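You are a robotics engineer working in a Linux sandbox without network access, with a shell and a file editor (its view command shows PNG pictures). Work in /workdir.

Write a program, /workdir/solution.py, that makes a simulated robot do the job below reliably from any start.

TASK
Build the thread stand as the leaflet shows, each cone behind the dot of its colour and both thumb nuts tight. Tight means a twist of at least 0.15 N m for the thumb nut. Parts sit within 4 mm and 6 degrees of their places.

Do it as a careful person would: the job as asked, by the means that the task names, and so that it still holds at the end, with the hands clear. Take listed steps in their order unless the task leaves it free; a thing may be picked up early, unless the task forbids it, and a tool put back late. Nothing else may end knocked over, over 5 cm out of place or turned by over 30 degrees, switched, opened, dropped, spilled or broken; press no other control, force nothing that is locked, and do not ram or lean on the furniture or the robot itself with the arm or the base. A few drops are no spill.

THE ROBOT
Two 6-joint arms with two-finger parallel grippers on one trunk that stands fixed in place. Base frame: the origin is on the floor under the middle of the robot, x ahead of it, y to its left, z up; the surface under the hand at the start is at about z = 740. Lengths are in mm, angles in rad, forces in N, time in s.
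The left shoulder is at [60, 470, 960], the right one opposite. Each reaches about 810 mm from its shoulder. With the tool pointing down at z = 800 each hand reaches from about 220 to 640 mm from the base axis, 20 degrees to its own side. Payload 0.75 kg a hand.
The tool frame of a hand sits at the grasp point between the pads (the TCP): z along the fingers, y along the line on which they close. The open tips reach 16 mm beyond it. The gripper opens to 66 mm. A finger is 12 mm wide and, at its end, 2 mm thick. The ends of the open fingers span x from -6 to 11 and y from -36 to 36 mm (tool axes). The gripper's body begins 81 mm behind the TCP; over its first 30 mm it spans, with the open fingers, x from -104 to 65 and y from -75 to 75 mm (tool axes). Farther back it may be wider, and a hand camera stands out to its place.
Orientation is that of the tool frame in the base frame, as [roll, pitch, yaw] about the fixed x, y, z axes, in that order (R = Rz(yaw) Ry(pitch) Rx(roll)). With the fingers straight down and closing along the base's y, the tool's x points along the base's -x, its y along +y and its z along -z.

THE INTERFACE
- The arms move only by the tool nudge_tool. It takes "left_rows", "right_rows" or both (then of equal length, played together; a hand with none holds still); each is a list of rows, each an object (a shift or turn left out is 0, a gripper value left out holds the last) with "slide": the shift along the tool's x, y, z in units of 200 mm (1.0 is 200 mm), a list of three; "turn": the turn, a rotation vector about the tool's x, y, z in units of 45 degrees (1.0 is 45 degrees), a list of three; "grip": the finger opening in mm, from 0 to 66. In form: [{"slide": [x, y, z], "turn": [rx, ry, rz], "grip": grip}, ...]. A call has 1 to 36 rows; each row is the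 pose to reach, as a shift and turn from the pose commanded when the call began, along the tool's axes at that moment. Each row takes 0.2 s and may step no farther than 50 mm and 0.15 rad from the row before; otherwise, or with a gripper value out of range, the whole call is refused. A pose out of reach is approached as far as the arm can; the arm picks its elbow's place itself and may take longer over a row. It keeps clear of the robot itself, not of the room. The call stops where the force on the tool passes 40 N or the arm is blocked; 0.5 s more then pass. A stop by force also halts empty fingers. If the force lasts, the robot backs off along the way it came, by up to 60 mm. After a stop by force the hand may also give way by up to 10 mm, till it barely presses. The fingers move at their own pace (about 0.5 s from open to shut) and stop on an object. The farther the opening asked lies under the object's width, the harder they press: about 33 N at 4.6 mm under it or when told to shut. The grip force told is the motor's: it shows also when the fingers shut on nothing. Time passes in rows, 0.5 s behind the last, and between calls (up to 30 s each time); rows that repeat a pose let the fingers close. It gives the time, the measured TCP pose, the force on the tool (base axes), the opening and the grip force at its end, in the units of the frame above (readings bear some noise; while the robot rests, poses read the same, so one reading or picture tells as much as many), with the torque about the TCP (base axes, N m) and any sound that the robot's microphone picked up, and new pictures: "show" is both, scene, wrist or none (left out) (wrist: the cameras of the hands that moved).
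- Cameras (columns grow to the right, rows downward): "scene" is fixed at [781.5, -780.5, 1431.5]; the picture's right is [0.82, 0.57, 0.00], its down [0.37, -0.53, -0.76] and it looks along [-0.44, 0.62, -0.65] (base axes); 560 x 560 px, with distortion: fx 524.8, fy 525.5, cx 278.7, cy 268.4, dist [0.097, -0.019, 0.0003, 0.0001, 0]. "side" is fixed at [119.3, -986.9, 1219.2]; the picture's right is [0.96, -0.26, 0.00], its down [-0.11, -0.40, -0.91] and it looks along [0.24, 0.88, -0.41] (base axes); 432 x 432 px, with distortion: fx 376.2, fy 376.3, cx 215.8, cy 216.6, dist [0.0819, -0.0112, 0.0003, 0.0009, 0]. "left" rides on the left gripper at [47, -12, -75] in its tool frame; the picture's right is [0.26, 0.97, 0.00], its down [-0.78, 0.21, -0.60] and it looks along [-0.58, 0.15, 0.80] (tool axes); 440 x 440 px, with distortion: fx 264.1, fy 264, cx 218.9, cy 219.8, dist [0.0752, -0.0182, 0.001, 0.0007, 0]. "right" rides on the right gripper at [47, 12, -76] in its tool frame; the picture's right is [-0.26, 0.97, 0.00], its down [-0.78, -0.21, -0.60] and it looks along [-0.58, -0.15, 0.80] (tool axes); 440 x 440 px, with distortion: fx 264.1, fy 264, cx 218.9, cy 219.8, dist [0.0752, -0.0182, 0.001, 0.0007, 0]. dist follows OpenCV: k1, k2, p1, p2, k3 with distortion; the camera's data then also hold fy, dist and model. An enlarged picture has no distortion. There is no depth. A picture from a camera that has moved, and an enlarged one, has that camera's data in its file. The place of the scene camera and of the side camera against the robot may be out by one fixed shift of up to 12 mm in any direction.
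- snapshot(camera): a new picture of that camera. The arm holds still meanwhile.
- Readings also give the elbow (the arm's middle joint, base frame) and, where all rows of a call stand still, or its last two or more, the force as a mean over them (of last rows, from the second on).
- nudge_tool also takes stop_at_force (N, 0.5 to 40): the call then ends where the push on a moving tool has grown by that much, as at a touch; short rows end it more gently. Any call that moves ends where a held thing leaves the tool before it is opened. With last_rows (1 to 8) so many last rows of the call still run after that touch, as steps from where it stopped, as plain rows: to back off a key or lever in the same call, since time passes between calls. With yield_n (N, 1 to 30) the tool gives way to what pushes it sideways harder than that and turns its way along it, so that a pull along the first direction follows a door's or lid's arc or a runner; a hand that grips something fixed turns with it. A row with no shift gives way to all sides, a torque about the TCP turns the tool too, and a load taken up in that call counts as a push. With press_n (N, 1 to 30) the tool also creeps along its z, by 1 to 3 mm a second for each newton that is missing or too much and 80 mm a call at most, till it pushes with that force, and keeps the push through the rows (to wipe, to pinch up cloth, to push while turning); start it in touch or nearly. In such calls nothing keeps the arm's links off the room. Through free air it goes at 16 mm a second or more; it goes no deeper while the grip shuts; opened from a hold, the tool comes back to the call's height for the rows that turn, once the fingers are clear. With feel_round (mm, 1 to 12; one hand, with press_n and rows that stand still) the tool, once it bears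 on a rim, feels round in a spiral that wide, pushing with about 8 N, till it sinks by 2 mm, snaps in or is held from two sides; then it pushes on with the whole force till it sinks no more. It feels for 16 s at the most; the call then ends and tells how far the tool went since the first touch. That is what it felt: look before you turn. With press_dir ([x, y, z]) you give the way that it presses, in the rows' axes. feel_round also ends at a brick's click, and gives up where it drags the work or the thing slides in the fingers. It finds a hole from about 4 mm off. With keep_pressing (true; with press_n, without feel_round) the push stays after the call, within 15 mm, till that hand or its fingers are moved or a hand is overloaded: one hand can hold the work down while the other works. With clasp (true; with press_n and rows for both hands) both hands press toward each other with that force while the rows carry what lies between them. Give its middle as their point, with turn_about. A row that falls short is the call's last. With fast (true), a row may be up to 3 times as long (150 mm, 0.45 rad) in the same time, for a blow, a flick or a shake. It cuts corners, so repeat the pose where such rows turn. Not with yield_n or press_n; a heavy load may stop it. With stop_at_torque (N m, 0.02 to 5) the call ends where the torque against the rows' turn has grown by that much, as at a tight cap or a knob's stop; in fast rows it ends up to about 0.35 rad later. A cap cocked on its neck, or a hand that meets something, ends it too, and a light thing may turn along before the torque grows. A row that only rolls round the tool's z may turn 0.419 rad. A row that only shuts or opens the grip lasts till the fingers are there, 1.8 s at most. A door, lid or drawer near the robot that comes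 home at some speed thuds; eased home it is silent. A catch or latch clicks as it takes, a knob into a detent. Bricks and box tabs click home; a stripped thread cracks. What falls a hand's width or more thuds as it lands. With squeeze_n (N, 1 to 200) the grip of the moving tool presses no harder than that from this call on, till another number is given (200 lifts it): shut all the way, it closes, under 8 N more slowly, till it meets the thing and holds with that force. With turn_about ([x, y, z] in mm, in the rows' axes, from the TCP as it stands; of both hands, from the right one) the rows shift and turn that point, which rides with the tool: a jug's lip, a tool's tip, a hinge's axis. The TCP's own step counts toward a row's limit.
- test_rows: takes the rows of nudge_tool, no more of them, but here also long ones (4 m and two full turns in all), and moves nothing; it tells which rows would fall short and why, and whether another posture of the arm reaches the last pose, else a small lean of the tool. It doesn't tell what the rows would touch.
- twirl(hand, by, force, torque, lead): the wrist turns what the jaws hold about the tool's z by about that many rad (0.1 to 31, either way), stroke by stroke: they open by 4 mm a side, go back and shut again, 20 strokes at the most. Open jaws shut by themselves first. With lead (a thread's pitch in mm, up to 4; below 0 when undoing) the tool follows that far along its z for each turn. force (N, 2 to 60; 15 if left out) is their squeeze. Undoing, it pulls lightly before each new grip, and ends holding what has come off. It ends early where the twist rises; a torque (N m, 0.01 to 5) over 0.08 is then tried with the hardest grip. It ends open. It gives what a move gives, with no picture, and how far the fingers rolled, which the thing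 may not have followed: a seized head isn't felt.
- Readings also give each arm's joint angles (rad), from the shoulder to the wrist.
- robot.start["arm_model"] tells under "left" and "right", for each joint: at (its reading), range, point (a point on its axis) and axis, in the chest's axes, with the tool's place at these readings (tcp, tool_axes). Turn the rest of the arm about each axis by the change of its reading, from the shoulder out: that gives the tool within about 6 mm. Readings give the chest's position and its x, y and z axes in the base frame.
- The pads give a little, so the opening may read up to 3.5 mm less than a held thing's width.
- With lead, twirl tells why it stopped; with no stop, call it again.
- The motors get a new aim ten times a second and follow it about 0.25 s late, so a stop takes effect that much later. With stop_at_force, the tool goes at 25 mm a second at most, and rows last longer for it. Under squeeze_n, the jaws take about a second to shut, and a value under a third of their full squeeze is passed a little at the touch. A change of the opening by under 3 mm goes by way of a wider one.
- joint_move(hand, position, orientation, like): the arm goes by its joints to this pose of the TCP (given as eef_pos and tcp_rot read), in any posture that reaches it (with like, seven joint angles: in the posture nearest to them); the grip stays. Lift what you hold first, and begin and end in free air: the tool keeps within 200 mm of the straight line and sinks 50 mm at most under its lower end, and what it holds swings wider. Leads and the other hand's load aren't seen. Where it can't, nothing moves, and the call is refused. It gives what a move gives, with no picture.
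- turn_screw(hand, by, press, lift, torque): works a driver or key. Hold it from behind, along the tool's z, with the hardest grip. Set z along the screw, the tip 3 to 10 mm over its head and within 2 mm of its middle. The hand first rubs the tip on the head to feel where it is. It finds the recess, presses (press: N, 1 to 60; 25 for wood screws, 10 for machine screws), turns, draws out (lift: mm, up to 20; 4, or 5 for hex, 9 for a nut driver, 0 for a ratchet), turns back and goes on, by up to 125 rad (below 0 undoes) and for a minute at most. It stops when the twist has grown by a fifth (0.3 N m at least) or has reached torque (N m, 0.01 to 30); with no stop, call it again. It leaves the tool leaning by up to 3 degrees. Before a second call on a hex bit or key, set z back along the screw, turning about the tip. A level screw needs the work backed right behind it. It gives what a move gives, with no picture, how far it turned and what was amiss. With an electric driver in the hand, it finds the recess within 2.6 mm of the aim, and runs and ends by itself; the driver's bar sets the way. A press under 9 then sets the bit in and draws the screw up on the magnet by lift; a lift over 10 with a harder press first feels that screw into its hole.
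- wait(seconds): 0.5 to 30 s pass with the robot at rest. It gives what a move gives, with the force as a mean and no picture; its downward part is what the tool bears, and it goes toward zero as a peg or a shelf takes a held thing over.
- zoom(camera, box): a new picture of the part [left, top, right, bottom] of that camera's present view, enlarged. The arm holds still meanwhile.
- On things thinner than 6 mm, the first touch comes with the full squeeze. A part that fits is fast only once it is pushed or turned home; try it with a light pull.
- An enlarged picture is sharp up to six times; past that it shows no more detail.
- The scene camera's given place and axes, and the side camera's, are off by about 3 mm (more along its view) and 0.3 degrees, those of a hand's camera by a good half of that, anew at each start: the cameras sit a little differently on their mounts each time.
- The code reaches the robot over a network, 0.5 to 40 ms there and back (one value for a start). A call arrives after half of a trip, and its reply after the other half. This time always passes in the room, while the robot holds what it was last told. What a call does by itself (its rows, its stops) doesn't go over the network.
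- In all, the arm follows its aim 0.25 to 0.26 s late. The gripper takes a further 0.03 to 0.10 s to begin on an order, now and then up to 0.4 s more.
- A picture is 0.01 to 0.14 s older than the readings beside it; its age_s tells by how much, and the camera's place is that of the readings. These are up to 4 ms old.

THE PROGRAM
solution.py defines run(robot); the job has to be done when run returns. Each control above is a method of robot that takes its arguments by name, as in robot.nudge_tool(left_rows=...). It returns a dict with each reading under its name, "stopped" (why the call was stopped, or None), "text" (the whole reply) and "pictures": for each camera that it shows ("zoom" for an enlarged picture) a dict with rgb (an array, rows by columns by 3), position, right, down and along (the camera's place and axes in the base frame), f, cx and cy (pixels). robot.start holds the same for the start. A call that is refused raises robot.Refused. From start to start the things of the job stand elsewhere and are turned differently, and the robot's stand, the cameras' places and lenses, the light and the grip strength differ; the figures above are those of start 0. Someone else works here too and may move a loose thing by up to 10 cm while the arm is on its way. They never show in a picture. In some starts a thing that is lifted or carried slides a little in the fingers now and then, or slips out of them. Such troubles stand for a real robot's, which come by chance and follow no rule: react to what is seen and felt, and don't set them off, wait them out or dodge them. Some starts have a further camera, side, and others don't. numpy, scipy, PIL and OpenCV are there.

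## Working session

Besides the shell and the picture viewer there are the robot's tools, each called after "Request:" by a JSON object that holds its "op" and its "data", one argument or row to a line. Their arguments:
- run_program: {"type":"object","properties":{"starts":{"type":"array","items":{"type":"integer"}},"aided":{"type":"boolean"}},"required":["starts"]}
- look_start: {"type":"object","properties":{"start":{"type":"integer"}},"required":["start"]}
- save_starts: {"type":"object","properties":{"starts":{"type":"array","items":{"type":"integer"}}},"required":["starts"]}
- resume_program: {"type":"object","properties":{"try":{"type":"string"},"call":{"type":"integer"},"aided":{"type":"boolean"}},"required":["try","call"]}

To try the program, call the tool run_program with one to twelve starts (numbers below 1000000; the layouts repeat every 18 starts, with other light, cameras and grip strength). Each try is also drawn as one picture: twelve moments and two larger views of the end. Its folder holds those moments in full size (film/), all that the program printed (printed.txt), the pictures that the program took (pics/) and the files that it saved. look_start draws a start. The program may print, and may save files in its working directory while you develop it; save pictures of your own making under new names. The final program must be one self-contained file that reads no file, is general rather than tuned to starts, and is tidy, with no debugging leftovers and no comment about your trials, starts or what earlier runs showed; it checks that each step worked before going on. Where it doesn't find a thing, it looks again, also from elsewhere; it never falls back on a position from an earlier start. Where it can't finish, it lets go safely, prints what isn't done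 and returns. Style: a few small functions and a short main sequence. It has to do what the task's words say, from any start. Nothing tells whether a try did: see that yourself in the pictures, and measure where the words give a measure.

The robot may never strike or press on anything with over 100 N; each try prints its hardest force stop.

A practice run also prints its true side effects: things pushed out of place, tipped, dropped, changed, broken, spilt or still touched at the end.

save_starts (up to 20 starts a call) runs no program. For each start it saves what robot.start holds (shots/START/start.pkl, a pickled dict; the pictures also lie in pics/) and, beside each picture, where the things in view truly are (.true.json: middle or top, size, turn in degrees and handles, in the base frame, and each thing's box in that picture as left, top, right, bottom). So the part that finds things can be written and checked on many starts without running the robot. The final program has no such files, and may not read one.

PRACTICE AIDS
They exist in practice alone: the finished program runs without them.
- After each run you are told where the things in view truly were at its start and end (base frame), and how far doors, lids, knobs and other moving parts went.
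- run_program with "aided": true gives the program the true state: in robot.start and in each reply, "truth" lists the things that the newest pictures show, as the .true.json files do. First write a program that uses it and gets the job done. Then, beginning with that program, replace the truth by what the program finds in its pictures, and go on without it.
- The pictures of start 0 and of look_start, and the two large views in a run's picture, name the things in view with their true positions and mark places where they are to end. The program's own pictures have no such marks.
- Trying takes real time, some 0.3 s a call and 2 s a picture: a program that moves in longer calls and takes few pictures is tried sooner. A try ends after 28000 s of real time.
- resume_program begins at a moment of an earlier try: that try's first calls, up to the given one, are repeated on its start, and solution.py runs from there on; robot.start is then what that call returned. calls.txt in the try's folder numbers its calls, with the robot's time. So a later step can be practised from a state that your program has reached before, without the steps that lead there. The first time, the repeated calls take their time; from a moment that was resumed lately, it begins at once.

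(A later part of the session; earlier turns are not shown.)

```bash
cd /workdir && tail -3 runs/019_start16/out.txt; tail -3 runs/019_start7/out.txt; wc -l src/*.py; cat dev/build.sh; cat dev/tail_b.py; cat dev/devhead.py
```

```text
102 64s post post guide bar coneyellow coneblue conered conegreen dish dish dish dish holder holder holder holder thumb nut thumb nut bobbin
102 64s === seat post [-160. 11. 16.]
102 64s FAIL IndexError('too many indices for array: array is 1-dimensional, but 2 were indexed') 1257 @run>persist>fit_on>fetch>hand_over
108 86s drawn [-30. -35. 0.] [-5.5 12.2 1.3] 15.80 20.00 -11.10
113 92s === seat post [-160. 11. 16.]
113 92s FAIL IndexError('too many indices for array: array is 1-dimensional, but 2 were indexed') 1257 @run>persist>fit_on>fetch>hand_over
  135 src/10_geom.py
  228 src/20_vision.py
  269 src/30_models.py
  182 src/40_arm.py
  135 src/50_world.py
  157 src/60_plan.py
  343 src/70_skills.py
   51 src/80_main.py
 1500 total
#!/bin/bash
cd /workdir; cat src/*.py > solution.py; if [ -n "$1" ]; then cat dev/devhead.py dev/tail_$1.py >> solution.py; fi; python3 -c "import ast;ast.parse(open('solution.py').read())"
def run(robot):
    rb=OUT[1]=Rec(robot); t0=time.time(); n=WHICH(robot)
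    try:
        B=Bench(rb); get_ready(B)
        log([p.kind.name+str(p.colour or '') for p in B.parts])
        persist(B,draw_base_closer)
        for seat in list_seats(B):
            if n>=0 and seat.kind not in (POST,BAR,NUT): continue
            log('=== seat',seat.kind.name,seat.place[:3,3]); persist(B,fit_bar if seat.kind is BAR else fit_on,seat)
            if seat.kind is NUT: persist(B,tighten,seat)
        log('DONE')
    except Exception as e: log('FAIL',repr(e),traceback.extract_tb(e.__traceback__)[-1].lineno,snap=1)
    finally: rb.save()


# ================= DEV =================
import pickle, time, sys, traceback
LOG=[]
class Rec:
    def __init__(s,robot): s.r=robot; s.Refused=robot.Refused; s.start=robot.start; s.n=0; s.t=0; s.truth=robot.start.get('truth'); LOG.append(('start',{},s.strip(robot.start),0))
    def strip(s,r):
        d=dict(r); d['pictures']={k:{a:b for a,b in v.items() if a!='rgb'} for k,v in r.get('pictures',{}).items()}; return d
    def __getattr__(s,name):
        def f(**kw):
            t=time.time(); r=getattr(s.r,name)(**kw); s.n+=1; s.t=r.get('t',s.t)
            if r.get('truth'): s.truth=r['truth']
            LOG.append((name,kw,s.strip(r),time.time()-t)); return r
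        return f
    def save(s): pickle.dump(LOG,open('log.pkl','wb'))
np.set_printoptions(precision=2,suppress=True,linewidth=170)
OUT=[None,None,0]
def log(*a,view=None,shape=None,pose=None,extra=None,snap=0):
    if OUT[0] is None: OUT[0]=open('out.txt','w')
    f=lambda x:'%.2f'%x if isinstance(x,(float,np.floating)) else ' '.join(map(f,x)) if isinstance(x,list) else str(np.round(x,1)) if isinstance(x,np.ndarray) else str(x)
    s=' '.join(f(x) for x in a); rb=OUT[1]
    if snap:
        cv2.imwrite('t%04d.jpg'%rb.n,rb.r.zoom(camera='scene',box=[130,70,530,470])['pictures']['zoom']['rgb'][:,:,::-1]); s+=' @'+'>'.join(f.name for f in traceback.extract_tb(sys.exc_info()[2]))
    if view is not None:
        im=view.image.copy(); im[view.covered>0]=im[view.covered>0]*.8+[25,0,0]; im=im.clip(0,255).astype(np.uint8)
        if shape is not None:
            for p in projected(view,shape,pose)[1]: cv2.circle(im,tuple(((p)*16).astype(int)),10,(255,0,255),-1,cv2.LINE_AA,4)
        cv2.imwrite('m%04d.jpg'%rb.n,im[:,:,::-1])
        d=dict(view.__dict__); d['image']=cv2.imencode('.png',d['image'].astype(np.uint8))[1]; d['covered']=cv2.imencode('.png',d['covered'])[1]
        pickle.dump((s,d,pose,extra),open('v%04d.pkl'%rb.n,'wb'))
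    OUT[0].write('%d %.0fs %s\n'%(rb.n,rb.t,' '.join(s.split()))); OUT[0].flush()
def WHICH(robot):
    D={(316.2, 158.9, 1079.8): 0, (355.4, 219.3, 1047.9): 1, (333.2, 114.4, 1034.5): 2, (326.6, 133.6, 1013.0): 3, (349.1, 229.9, 1081.5): 4, (351.7, 226.2, 1064.8): 5, (368.2, 195.8, 1035.8): 6, (336.7, 247.0, 1053.5): 7, (387.1, 155.0, 955.8): 8, (367.0, 198.3, 1043.0): 9, (390.9, 284.2, 1045.7): 10, (354.8, 220.0, 1071.8): 11, (368.1, 197.2, 1018.3): 12, (444.3, 326.0, 985.6): 13, (329.7, 127.4, 1009.4): 14, (427.8, 298.1, 977.4): 15, (312.6, 165.5, 1041.4): 16, (375.1, 233.3, 997.5): 17}
    k=min(D,key=lambda k:norm(np.subtract(k,robot.start['left_eef_pos'])))
    return D[k] if norm(np.subtract(k,robot.start['left_eef_pos']))<1 else -1
```

```bash
cd /workdir && cat src/60_plan.py src/70_skills.py src/80_main.py
```

```text
# ---------------------------------------------------------------- planning

STANDOFF, NUT_REACH = 50.0, 546.0


def clearances(arm, q, gap, bodies):
    """From each of the arm's spheres to each body near them, for any number of postures."""
    centres, radii = arm.spheres(q, gap)
    some = centres.reshape(-1, len(radii), 3)[:, ::7].reshape(-1, 3)
    near = distances(np.unique((some / 40).round() * 40, axis=0), bodies).min(0)
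    return distances(centres, [body for body, far in zip(bodies, near) if far < max(near.min(), 0) + 150]) - radii[:, None]


def cost_of(arm, tools, gap, bodies):
    """How awkward each of a row of tool poses is; infinite where it is out of reach or blocked."""
    q = inverse(arm.side, tools)
    cost, ok = np.full(q.shape[:-1], np.inf), reachable(q)
    if ok.any():
        room = clearances(arm, q[ok], gap, bodies).min(-2)
        strain = (0.25 - np.minimum(q[ok] - JOINT_LOW, JOINT_HIGH - q[ok])).clip(0) ** 2
        cost[ok] = np.where(room.min(-1) > 0, ((10 - room).clip(0) ** 2).sum(-1) / 10 + 30 * strain.sum(-1)
                            + 0.1 * abs(q[ok][:, 5]), np.inf)
    return cost


def visit_cost(arm, tools, kind, lift, bodies):
    """The cost of coming to tool poses with open fingers and of lifting from them, or the reverse."""
    gap = opening(kind)
    return (cost_of(arm, tools, gap, bodies) + cost_of(arm, tools @ up(-STANDOFF / 2), gap, bodies) / 2
            + cost_of(arm, tools @ up(-STANDOFF), OPEN, bodies) / 2 + cost_of(arm, up(lift) @ tools, gap, bodies) / 2)


def opening(kind):
    return kind.width + 11


def travel(bench, arm, goal, grip=None):
    """Moves an arm to a posture, rising as high as it must to keep clear of things."""
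    bodies = bench.bodies() + bench.other(arm).bodies
    gap, ends, options = max(arm.gap, grip or 0), forward(arm.side, [arm.q, goal]), []
    for lifts in sorted(itertools.product((0, 50, 100, 150, 200, 300), repeat=2), key=sum):
        rise, fall = (inverse(arm.side, up(np.arange(50, lift + 1, 50)) @ end).clip(JOINT_LOW, JOINT_HIGH)
                      for lift, end in zip(lifts, ends))
        path = [*rise, *fall[::-1], goal]
        steps = np.vstack([np.linspace(a, b, 3 + int(abs(b - a).max() / 0.05)) for a, b in zip([arm.q, *path], path)])
        room = clearances(arm, steps, gap, bodies)
        options.append((room[room < np.minimum(room[0], room[-1]) - 2].min(initial=99), path))
        if options[-1][0] > 30:
            break
    room, path = max(options, key=lambda option: option[0] - len(option[1]) / 10)
    if room < 0:
        raise Trouble('there is no free way for the %s arm' % arm.side)
    follow({arm: path}, grip, 0.6 if room < 20 else 1.2 if arm.load else 1.8)


def posture(arm, x, y, z, yaw, lean):
    """Joint angles for a pose of the left hand, or its mirror image for the right; in degrees."""
    side = SIDES[arm.side]
    return inverse(arm.side, shift([x, side * y, z]) @ pointing(radians(-side * yaw), radians(lean)))


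def park(bench, arm):
    rest = posture(arm, 270, 450, 1060, 0, 0)
    if abs(arm.q - rest).max() > 0.1:
        travel(bench, arm, rest)


def call_up(bench, arm):
    """Clears the table for one arm."""
    if not bench.other(arm).load:
        park(bench, bench.other(arm))


@dataclass
class Seat:
    """Where a part belongs: its pose on the base, and how far above that it meets its pin or socket."""
    kind: object
    place: np.ndarray
    depth: float
    colour: str = None
    part: Part = None

    @property
    def grips(self):
        return self.kind.grips[:5 if self.kind is POST else 8]


def best_carry(bench, part, start, end, depth, grips):
    """The cheapest (cost, arm, grip in the part's frame) to take a part from one pose to another."""
    bodies, options = bench.bodies(part), []
    choices = part.kind.turns[:, None] @ grips
    for arm in bench.arms:
        cost = visit_cost(arm, start @ choices, part.kind, 45, bodies)
        if np.isfinite(cost).any():
            cost += visit_cost(arm, end @ choices, part.kind, depth + 20, bodies).min(0) + 0.4 * np.arange(len(grips))
        best = np.unravel_index(cost.argmin(), cost.shape)
        options.append((cost[best], arm, choices[best]))
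    return min(options, key=lambda option: option[0])


def best_handover(bench, part, seat):
    """Giver, its grip, the taker's grip and the part's pose for passing a part from hand to hand."""
    bodies, kind = bench.bodies(part), part.kind
    giver = min(bench.arms, key=lambda arm: norm(shoulder(arm.side) - part.top))
    taker, choices = bench.other(giver), kind.turns[:, None] @ kind.grips
    fetch = visit_cost(giver, part.pose @ choices, kind, 45, bodies)
    bring = visit_cost(taker, bench.base @ seat.place @ choices, kind, seat.depth + 20, bodies)
    bring[:], bring[:, len(seat.grips):] = bring.min(0), np.inf
    middles = shift([(x, y, 900) for x in (300, 360, 420) for y in (-60, 0, 60)])
    meetings, options = (middles[:, None] @ Round.turns[::2]).reshape(-1, 4, 4), [(np.inf,)]
    gives, takes = ([(choice, cost + visit_cost(arm, meetings @ choice, kind, 0, bodies))
                     for choice, cost in zip(choices[costs < np.inf], costs[costs < np.inf])]
                    for arm, costs in ((giver, fetch), (taker, bring)))
    hand = np.array(hand_spheres(opening(kind)))
    for (give, first), (take, second) in itertools.product(gives, takes):
        spans = norm(put(give, hand[:, :3])[:, None] - put(take, hand[:, :3]), axis=2)
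        room = (spans - hand[:, 3] - hand[:, 3:]).min()
        if room > 8:
            options.append(((first + second).min() - min(room, 30) / 5, give, take, meetings[(first + second).argmin(), 0]))
    cost, *plan = min(options, key=lambda option: option[0])
    if np.isinf(cost):
        raise Trouble('the %s cannot be passed from hand to hand' % kind.name)
    return giver, *plan


def best_slide(bench):
    """The shortest free shift of the base after which an upright hand reaches each nut."""
    slides = np.array([(x, y, 0) for x in range(-150, 1, 5) for y in range(-150, 151, 5)])
    sockets = put(shift(slides) @ bench.base, [(*at, 0) for at in SOCKETS])
    reach = np.min([norm((sockets - shoulder(side))[..., :2], axis=2) for side in SIDES], 0).max(1)
    rim = put(bench.base, rectangle((0, 0, 10), 177, 55, 0, 10, 14)[:, :3])
    bodies = bench.fixtures + [body for part in bench.parts if not part.seated for body in part.bodies]
    cost = norm(slides, axis=1) + 10 * (reach - NUT_REACH + 8 * slides.any(1)).clip(0)
    for slide in slides[np.argsort(cost)]:
        if not slide.any() or distances(np.vstack([rim + slide / 2, rim + slide]), bodies).min() > 3:
            return slide


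def free_spots(bench, part):
    """Poses where a part could stand in between, those that both arms reach well first."""
    spots = shift([(x, y, 0) for x in range(250, 600, 12) for y in range(-264, 265, 24)])
    spots[:, 2, 3] = [bench.floor(spot) for spot in spots]
    brim = shift(arc((0, 0, 0), min(part.kind.radius, 20), 0, 6)[:, :3])
    level = [all(bench.floor(point) == spot[2, 3] for point in spot @ brim) for spot in spots]
    bodies = bench.bodies(part)
    upright = [box(pose, *half[:2], -900, 900, corner) if slant(pose) < 0.1 else (pose, half, corner)
               for pose, half, corner in bodies]
    tall = np.array([corners(body)[:, 2].max() for body in bodies]) > spots[:, 2, 3:] + 2
    room = np.where(tall, distances(spots[:, :3, 3], upright), np.inf).min(1) - part.kind.radius
    cost = np.hypot(spots[:, 0, 3] - 60, abs(spots[:, 1, 3]) + 470) - 3 * room.clip(None, 30)
    chosen = []
    for i in np.argsort(cost):
        if level[i] and room[i] > 8 and all(apart(spots[i], other) > 40 for other in chosen):
            chosen.append(spots[i])
    return chosen[:10]


# ----------------------------------------------------------------- looking

FIRST_LOOKS = [(350, 130, 1050, 70, -5), (380, 160, 1050, 35, 0), (300, 120, 1060, 45, 0), (420, 200, 1050, 90, 5)]
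SURVEY = [(300, 120, 1060, 20, -10), (290, 320, 1070, 10, -10), (290, 510, 1070, 10, -10),
          (490, 480, 1040, 5, -3), (480, 260, 1040, 10, -3), (350, 130, 1050, 70, -5)]
TILES = [(0, 0, 0.56, 0.56), (0.44, 0, 1, 0.56), (0.22, 0.3, 0.78, 0.86)]
CALIBRATION = [(60, 260, -100, 0), (0, 260, -40, 5), (60, 260, 30, 0), (40, 260, 100, 0), (0, 190, 150, -20),
               (70, 180, 80, -5), (0, 180, 0, 10), (70, 180, -70, -10), (20, 190, -150, -20)]


def locate_base(bench, arm, moved=0):
    """Finds the base anew and reads the colours of its dots."""
    call_up(bench, arm)
    for place in FIRST_LOOKS:
        travel(bench, arm, posture(arm, *place), OPEN)
        view = arm.picture()
        match = find_base(view)
        colours = dot_colours(view, match.pose)
        if match.share > 0.6 and match.count > 120 and (bench.colours or set(colours) == set(HUES)):
            if not bench.colours:
                bench.place, bench.colours = np.r_[match.pose[:2, 3], heading(match.pose)], colours
            return bench.calibrate(arm, view, match, moved)
    raise Trouble('the base was not found')


def calibrate(bench, arm):
    """Looks at the base from all round."""
    locate_base(bench, arm)
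    side = SIDES[arm.side]
    for along, height, yaw, lean in CALIBRATION:
        point = bench.base[:3, 3] + [0, side * along, PLATE]
        bearing = np.arctan2(*(point - shoulder(arm.side))[1::-1])
        tool = shift(point) @ pointing(bearing - side * radians(yaw), radians(lean)) @ shift([20, 0, -height])
        travel(bench, arm, inverse(arm.side, tool).clip(JOINT_LOW, JOINT_HIGH))
        bench.sight_base(arm, moved=0)


def survey(bench, arm):
    """Wide and enlarged views of this arm's half of the table."""
    call_up(bench, arm)
    wide, close = [], []
    for place in SURVEY:
        travel(bench, arm, posture(arm, *place), OPEN)
        wide.append(arm.picture())
        close += [arm.picture(tile) for tile in TILES]
    return wide, close


def measure(bench, arm, part, spread, rise=4.0, tilt=0.3):
    """Fits a part in a close picture. It may lie so many mm aside, mm higher and degrees aslant."""
    kind, slack = part.kind, [4, 4, rise, tilt, tilt, 5]
    hidden = arm.load.bodies if arm.load not in (None, part) else []
    if kind is POST and part.pose[2, 3] < TABLE + SOCKET_TOP - 10:
        hidden.append(box(part.pose, 6, 6, 0, 30))
    view = bench.masked(arm.look(part, spread + 8), part).without([corners(body, 2) for body in hidden])
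    blur = max(1.0, spread * view.scale(put(arm.tool, [0, 0, 60])) / 10)
    start = best_of(view, kind.outline, around(part.pose, spread, 15), blur)
    start = best_of(view, kind.outline, start @ up(np.linspace(-3 * rise, 3 * rise, 49)), blur)
    near, far = fit_part(view, kind, part.pose, slack, [4, 3, 3]), fit_part(view, kind, start, slack, [14, 10, 6, 4, 3])
    match = far if far.count > 1.1 * near.count else near
    log('measure', kind.name, arm.side, match.share, match.count, match.pose[:3, 3] - part.pose[:3, 3], np.degrees(slant(match.pose)), view=view, shape=kind.outline, pose=match.pose, extra=(part.pose, arm.tool, bench.base, arm.load is part))
    return match


# ---------------------------------------------------------------- handling

def reach_for(bench, part, grips):
    """Looks at a part from close by and brings the open fingers of one or both hands around it."""
    kind, seen = part.kind, {}
    for arm, grip in grips.items():
        travel(bench, arm, inverse(arm.side, part.pose @ grip @ up(-STANDOFF)), OPEN)
    for arm, grip in grips.items():
        match = measure(bench, arm, part, 12, 4 if from_above(grip) else 0.1)
        if match.share < 0.45:
            raise Trouble('the %s is not where it was' % kind.name)
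        part.pose = seen[arm] = match.pose
    for arm, grip in grips.items():
        steer({arm: seen[arm] @ grip @ up(-30)}, (2.5, 2.5, 5), opening(kind))
        steer({arm: seen[arm] @ grip}, 1.5)
    return seen


def from_above(grip):
    return grip[2, 2] < -0.6


def grasp(bench, part, grips):
    seen = reach_for(bench, part, grips)
    set_fingers(grips, 0)
    log('gap', [arm.gap for arm in grips])
    if any(abs(arm.gap - part.kind.width + 1) > 5 for arm in grips):
        raise Trouble('the fingers missed the %s' % part.kind.name)
    for arm in grips:
        arm.load, arm.hold = part, inv(arm.tool) @ seen[arm]
    check_hold(bench, grips)


def pick(bench, part, grips):
    grasp(bench, part, grips)
    glide({arm: up(45) @ arm.tool for arm in grips})
    check_hold(bench, grips)


def check_hold(bench, arms):
    """Measures how the part lies in the fingers."""
    for arm in arms:
        part, kind = arm.load, arm.load.kind
        part.pose = arm.tool @ arm.hold
        match = measure(bench, arm, part, 3, 3 if from_above(arm.hold) else 0.1, min(2, (kind.height + kind.radius) / 50))
        if match.share < 0.4:
            raise Trouble('the %s is not in the fingers as it should be' % kind.name)
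        part.pose, arm.hold = match.pose, inv(arm.tool) @ match.pose
        log('hold', arm.hold[:3, 3], np.degrees(arm.hold[:2, 2]), arm.gap)


def holding(arms, pose):
    """The tool poses that bring the held part to a pose."""
    return {arm: pose @ inv(arm.hold) for arm in arms}


def carry(bench, arm, pose, height):
    """Takes the held part to a height above a pose; gives the turn of the part that suits the arm best there."""
    part, arm.load = arm.load, None
    cost = visit_cost(arm, up(4) @ pose @ part.kind.turns @ inv(arm.hold), part.kind, height - 20, bench.bodies(part))
    arm.load, turn = part, part.kind.turns[cost.argmin()]
    if np.isinf(cost.min()):
        raise Trouble('the %s cannot be put there as it is held' % part.kind.name)
    travel(bench, arm, inverse(arm.side, up(height) @ pose @ turn @ inv(arm.hold)))
    return turn


def let_go(arms):
    set_fingers(arms, opening(arms[0].load.kind))
    for arm in arms:
        arm.load = None
    glide({arm: arm.tool @ up(-STANDOFF) for arm in arms})


def set_down(bench, arm, spot):
    part, spot = arm.load, spot @ carry(bench, arm, spot, 40)
    check_hold(bench, [arm])
    steer(holding([arm], up(10) @ spot), 4)
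    glide(holding([arm], up(-3) @ spot), free=False)
    part.pose = spot
    let_go([arm])


def hand_over(bench, part, seat):
    """Picks a part up with one hand and passes it to the other, which it gives."""
    giver, give, take, meeting = best_handover(bench, part, seat)
    log('plan', giver.side, give[2, 3], np.degrees(np.arcsin(-give[2, 0])), take[2, 3], np.degrees(np.arcsin(-take[2, 0])), meeting[:3, 3])
    call_up(bench, giver)
    pick(bench, part, {giver: give})
    travel(bench, giver, inverse(giver.side, meeting @ inv(giver.hold)))
    check_hold(bench, [giver])
    grasp(bench, part, {bench.other(giver): take})
    let_go([giver])
    park(bench, giver)
    return bench.other(giver)


def bring_closer(bench, part, seat):
    """Sets a part down where an arm can take it on to its seat."""
    for spot in free_spots(bench, part):
        cost, arm, grip = best_carry(bench, part, part.pose, spot, 30, part.kind.grips)
        if cost < np.inf and best_carry(bench, part, spot, bench.base @ seat.place, seat.depth, seat.grips)[0] < np.inf:
            log('relay', spot[:3, 3], cost, arm.side, np.degrees(np.arcsin(-grip[2, 0])))
            call_up(bench, arm)
            pick(bench, part, {arm: grip})
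            return set_down(bench, arm, spot)
    raise Trouble('the %s is out of reach' % part.kind.name)


def fetch(bench, seat):
    """Gets the handiest loose part for a seat into a hand that can fit it, and gives that arm."""
    for arm in bench.arms:
        if arm.load:
            return arm
    goal = bench.base @ seat.place
    loose = [part for part in bench.parts if part.kind is seat.kind and part.colour == seat.colour and not part.seated]
    if not loose:
        raise Trouble('no %s was found' % seat.kind.name)
    part = min(loose, key=lambda part: apart(part.pose, goal))
    cost, arm, grip = best_carry(bench, part, part.pose, goal, seat.depth, seat.grips)
    if np.isinf(cost):
        if part.kind is POST:
            return hand_over(bench, part, seat)
        bring_closer(bench, part, seat)
        cost, arm, grip = best_carry(bench, part, part.pose, goal, seat.depth, seat.grips)
    log('direct', cost, arm.side, np.degrees(np.arcsin(-grip[2, 0])))
    call_up(bench, arm)
    pick(bench, part, {arm: grip})
    return arm


# -------------------------------------------------------------- assembling

def draw_base_closer(bench):
    """Slides the base by its far socket if an upright hand could not reach a nut."""
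    slide = shift(best_slide(bench))
    if not slide[:3, 3].any():
        return
    sockets = sorted(bench.base @ shift([(*at, 0) for at in SOCKETS]), key=lambda socket: socket[1, 3])
    arm, socket = max(zip(bench.arms, sockets), key=lambda pair: apart(shift(shoulder(pair[0].side)), pair[1]))
    tools = (socket @ SOCKET.turns[:, None] @ SOCKET.grips).reshape(-1, 4, 4)
    cost = visit_cost(arm, tools, SOCKET, 30, bench.bodies())
    if np.isinf(cost.min()):
        raise Trouble('the base is out of reach')
    tool = tools[cost.argmin()]
    call_up(bench, arm)
    travel(bench, arm, inverse(arm.side, tool @ up(-STANDOFF)), opening(SOCKET))
    steer({arm: tool @ up(-25)}, 3)
    steer({arm: tool}, 2)
    set_fingers([arm], 0)
    glide({arm: slide @ tool}, pace=0.1, free=False)
    log('drawn', slide[:3, 3], arm.tool[:3, 3] - (slide @ tool)[:3, 3], arm.reply[arm.side + '_wrist_force'])
    glide({arm: arm.tool}, free=False)
    set_fingers([arm], opening(SOCKET))
    glide({arm: arm.tool @ up(-STANDOFF)})
    locate_base(bench, arm, 50)


def engage(arms, mouth, point=(0, 0, 0)):
    """Lowers a point of the held part onto its pin or into its socket, trying around if it rests on the edge."""
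    arm, foot = arms[0], put(arms[0].hold, point)
    for offset in [(0, 0, 0), *arc((0, 0, 0), 1.2, 0, 3)[:, :3]]:
        steer(holding(arms, shift(offset) @ up(10) @ mouth), (2, 2, 4), point=foot)
        steer(holding(arms, shift(offset) @ up(4) @ mouth), (0.8, 0.8, 4), point=foot)
        glide(holding(arms, shift(offset) @ up(-12) @ mouth), pace=0.1, free=False)
        miss = put(arm.tool, foot) - put(mouth, point)
        log('engage', np.array(offset[:2]), miss, arm.reply[arm.side + '_wrist_force'])
        if miss[2] < -4:
            return True
    return False


def push_home(bench, arms, pose, depth):
    """Lowers the engaged part to a pose, and tells whether it is seen to be there."""
    for height in np.linspace(depth - 12, -6, 2 + int(depth / 35))[1:]:
        glide(holding(arms, up(height) @ pose), pace=0.3, free=False)
    log('down', [(arm.tool @ arm.hold)[:3, 3] - pose[:3, 3] for arm in arms], arms[0].reply[arms[0].side + '_wrist_force'])
    check_hold(bench, arms)
    log('home', [arm.tool[2, 3] - tool[2, 3] for arm, tool in holding(arms, pose).items()])
    return all(arm.tool[2, 3] < tool[2, 3] + 4 for arm, tool in holding(arms, pose).items())


def sight_seat(bench, arm, seat, turn):
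    """The pose of the seat below the hand; a socket or a stud is measured by itself."""
    bench.sight_base(arm)
    pose, guide = bench.base @ seat.place @ turn, {POST: SOCKET, NUT: STUD}.get(seat.kind)
    if guide:
        glide({arm: arm.tool @ shift([-25, 0, 0])})
        match = measure(bench, arm, Part(guide, up(seat.depth - guide.height) @ pose), 6, 0.1)
        if match.share > 0.5:
            pose[:2, 3] = match.pose[:2, 3]
    check_hold(bench, [arm])
    return pose


def fit_on(bench, seat):
    """Fetches a part, puts it onto its seat and checks that it stays there."""
    arm = fetch(bench, seat)
    part, pose = arm.load, sight_seat(bench, arm, seat, carry(bench, arm, bench.base @ seat.place, seat.depth + 30))
    if not (engage([arm], up(seat.depth) @ pose) and push_home(bench, [arm], pose, seat.depth)):
        glide(holding([arm], up(seat.depth + 30) @ pose), pace=0.3, free=False)
        raise Trouble('the %s does not go on' % part.kind.name)
    glide(holding([arm], pose), free=False)
    let_go([arm])
    part.pose = pose
    match = measure(bench, arm, part, 3)
    if match.share < 0.3 or norm(match.pose[:3, 3] - pose[:3, 3]) > 6:
        raise Trouble('the %s does not sit in its place' % part.kind.name)
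    part.pose, part.seated, seat.part = match.pose, True, part


def spanning(bar, hole, towards):
    """A pose of the bar, the same way round as the given one, with one hole at a point; and that hole."""
    way = np.subtract(towards, hole) / norm(np.subtract(towards, hole))
    end = np.array([-160 * np.sign(way @ bar[:3, 0]), 0, 0])
    x, y, z = way * np.sign(way @ bar[:3, 0])
    return shift(hole) @ spin(2, np.arctan2(y, x)) @ spin(1, -np.arcsin(z)) @ shift(-end), end


def lift_bar(bench, bar, goal, height):
    bodies, grips = bench.bodies(bar), {}
    for arm in bench.arms:
        choices = BAR.turns[int(bar.pose[1, 0] * SIDES[arm.side] > 0)] @ BAR.grips
        cost = (visit_cost(arm, bar.pose @ choices, BAR, 45, bodies) + np.arange(len(choices))
                + visit_cost(arm, goal @ choices, BAR, height, bodies))
        if np.isinf(cost.min()):
            raise Trouble('the guide bar is out of reach')
        grips[arm] = choices[cost.argmin()]
        log('plan', arm.side, cost.argmin(), cost.min())
        park(bench, arm)
    pick(bench, bar, grips)
    glide(holding(bench.arms, up(goal[2, 3] + height - bar.pose[2, 3]) @ bar.pose))


def fit_bar(bench, seat):
    """Lifts the bar with both hands and lowers it over one stud, then over the other."""
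    arms, bar = bench.arms, next(part for part in bench.parts if part.kind is BAR)
    posts = sorted((part for part in bench.parts if part.kind is POST), key=lambda post: post.top[1])
    goal = up(-seat.depth) @ spanning(bar.pose, posts[0].top, posts[1].top)[0]
    if not arms[0].load:
        lift_bar(bench, bar, goal, seat.depth + 35)
    glide(holding(arms, up(seat.depth + 35) @ goal))
    check_hold(bench, arms)
    for arm, post in zip(arms, posts):
        match = measure(bench, arm, post, 4, 0.1)
        if match.share > 0.5:
            post.pose = match.pose
    right, left = (post.top for post in posts)
    goal = up(-seat.depth) @ spanning(goal, right, left)[0]
    if not (engage(arms, *spanning(goal, right, left + [0, 0, 20]))
            and engage(arms[::-1], *spanning(goal, left, right - [0, 0, 17])) and push_home(bench, arms, goal, seat.depth)):
        glide(holding(arms, up(seat.depth + 35) @ goal), pace=0.3, free=False)
        raise Trouble('the guide bar does not go on')
    let_go(arms)
    bar.pose = goal
    if any(measure(bench, arm, bar, 3, 1).share < 0.5 for arm in arms):
        raise Trouble('the guide bar does not sit in its place')
    bar.seated, seat.part = True, bar


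def tighten(bench, seat):
    """Runs a nut down its stud and tightens it."""
    nut = seat.part
    arm = min(bench.arms, key=lambda arm: norm(shoulder(arm.side) - nut.top))
    choices = NUT.turns @ NUT.grips[0]
    call_up(bench, arm)
    reach_for(bench, nut, {arm: choices[abs(inverse(arm.side, nut.pose @ choices)[:, 5]).argmin()]})
    start = arm.tool
    for _ in range(5):
        arm.note(arm.robot.twirl(hand=arm.side, by=31, force=15, torque=0.3, lead=1))
        log('twirl', arm.tool[:3, 3] - start[:3, 3], arm.gap, arm.reply['stopped'], {k: v for k, v in arm.reply.items() if not k.startswith(('left', 'right', 'chest', 'text', 'pict', 'stopped'))})
        if arm.reply['stopped']:
            break
    send({arm: (arm.aim @ up(-25))[None]}, opening(NUT))
    arm.settle()
    nut.pose[2, 3] = TABLE + POST_FOOT + 208
    measure(bench, arm, nut, 3)


# -------------------------------------------------------------------- main

def get_ready(bench):
    """Calibrates both arms and finds everything on the table."""
    bench.fixtures = [box(shift([600, side * 500, 0]), 170, 360, 0, 990) for side in (1, -1)]
    wide, close = [], []
    for arm in bench.arms[::-1]:
        calibrate(bench, arm)
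        for views, new in zip((wide, close), survey(bench, arm)):
            views += [(arm, view) for view in new]
    for arm, view in wide + close:
        view.pose = arm.camera(view.joints, arm.errors)
    bench.note_fixtures([view for _, view in wide])
    bench.note_round_parts([view for _, view in close])


def list_seats(bench):
    seats = [Seat(BOBBIN, shift([*PIN, PLATE]), PIN_TOP - PLATE)]
    spindles = sorted(zip(SPINDLES, bench.colours), key=lambda pair: put(bench.base, [*pair[0], 0])[1])
    seats += [Seat(DISH, shift([*at, PLATE]), SPINDLE_TOP - PLATE) for at, _ in spindles[::-1]]
    seats += [Seat(HOLDER, shift([*at, PLATE + 18]), SPINDLE_TOP - PLATE - 18) for at, _ in spindles]
    seats += [Seat(CONE, shift([*at, PLATE + 3]), SPINDLE_TOP - PLATE - 3, colour) for at, colour in spindles]
    sockets = sorted(SOCKETS, key=lambda at: -put(bench.base, [*at, 0])[1])
    seats += [Seat(POST, shift([*at, POST_FOOT]), SOCKET_TOP - POST_FOOT) for at in sockets]
    seats += [Seat(BAR, shift([*np.mean(SOCKETS, 0), POST_FOOT + 200]), 20)]
    return seats + [Seat(NUT, shift([*at, POST_FOOT + 214]), 6) for at in sockets]


def recover(bench):
    """Frees the hands that hold nothing and, unless a part is still held, looks for everything again."""
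    for arm in bench.arms:
        if arm.load and arm.gap < arm.load.kind.width - 6:
            arm.load = None
        if not arm.load and arm.gap < OPEN - 3:
            set_fingers([arm], min(arm.gap + 11, OPEN))
            send({arm: (arm.aim @ up(-45))[None]})
        arm.settle()
    if not any(arm.load for arm in bench.arms):
        bench.note_round_parts([view for arm in bench.arms for view in survey(bench, arm)[1]])
        log([p.kind.name + str(p.colour or '') for p in bench.parts if not p.seated])


def persist(bench, step, *details):
    """Does a step, and after any trouble takes stock and tries it again."""
    for _ in range(3):
        try:
            return step(bench, *details)
        except (Trouble, bench.robot.Refused) as trouble:
            log('TROUBLE', trouble, snap=1)
            recover(bench)
    step(bench, *details)
```

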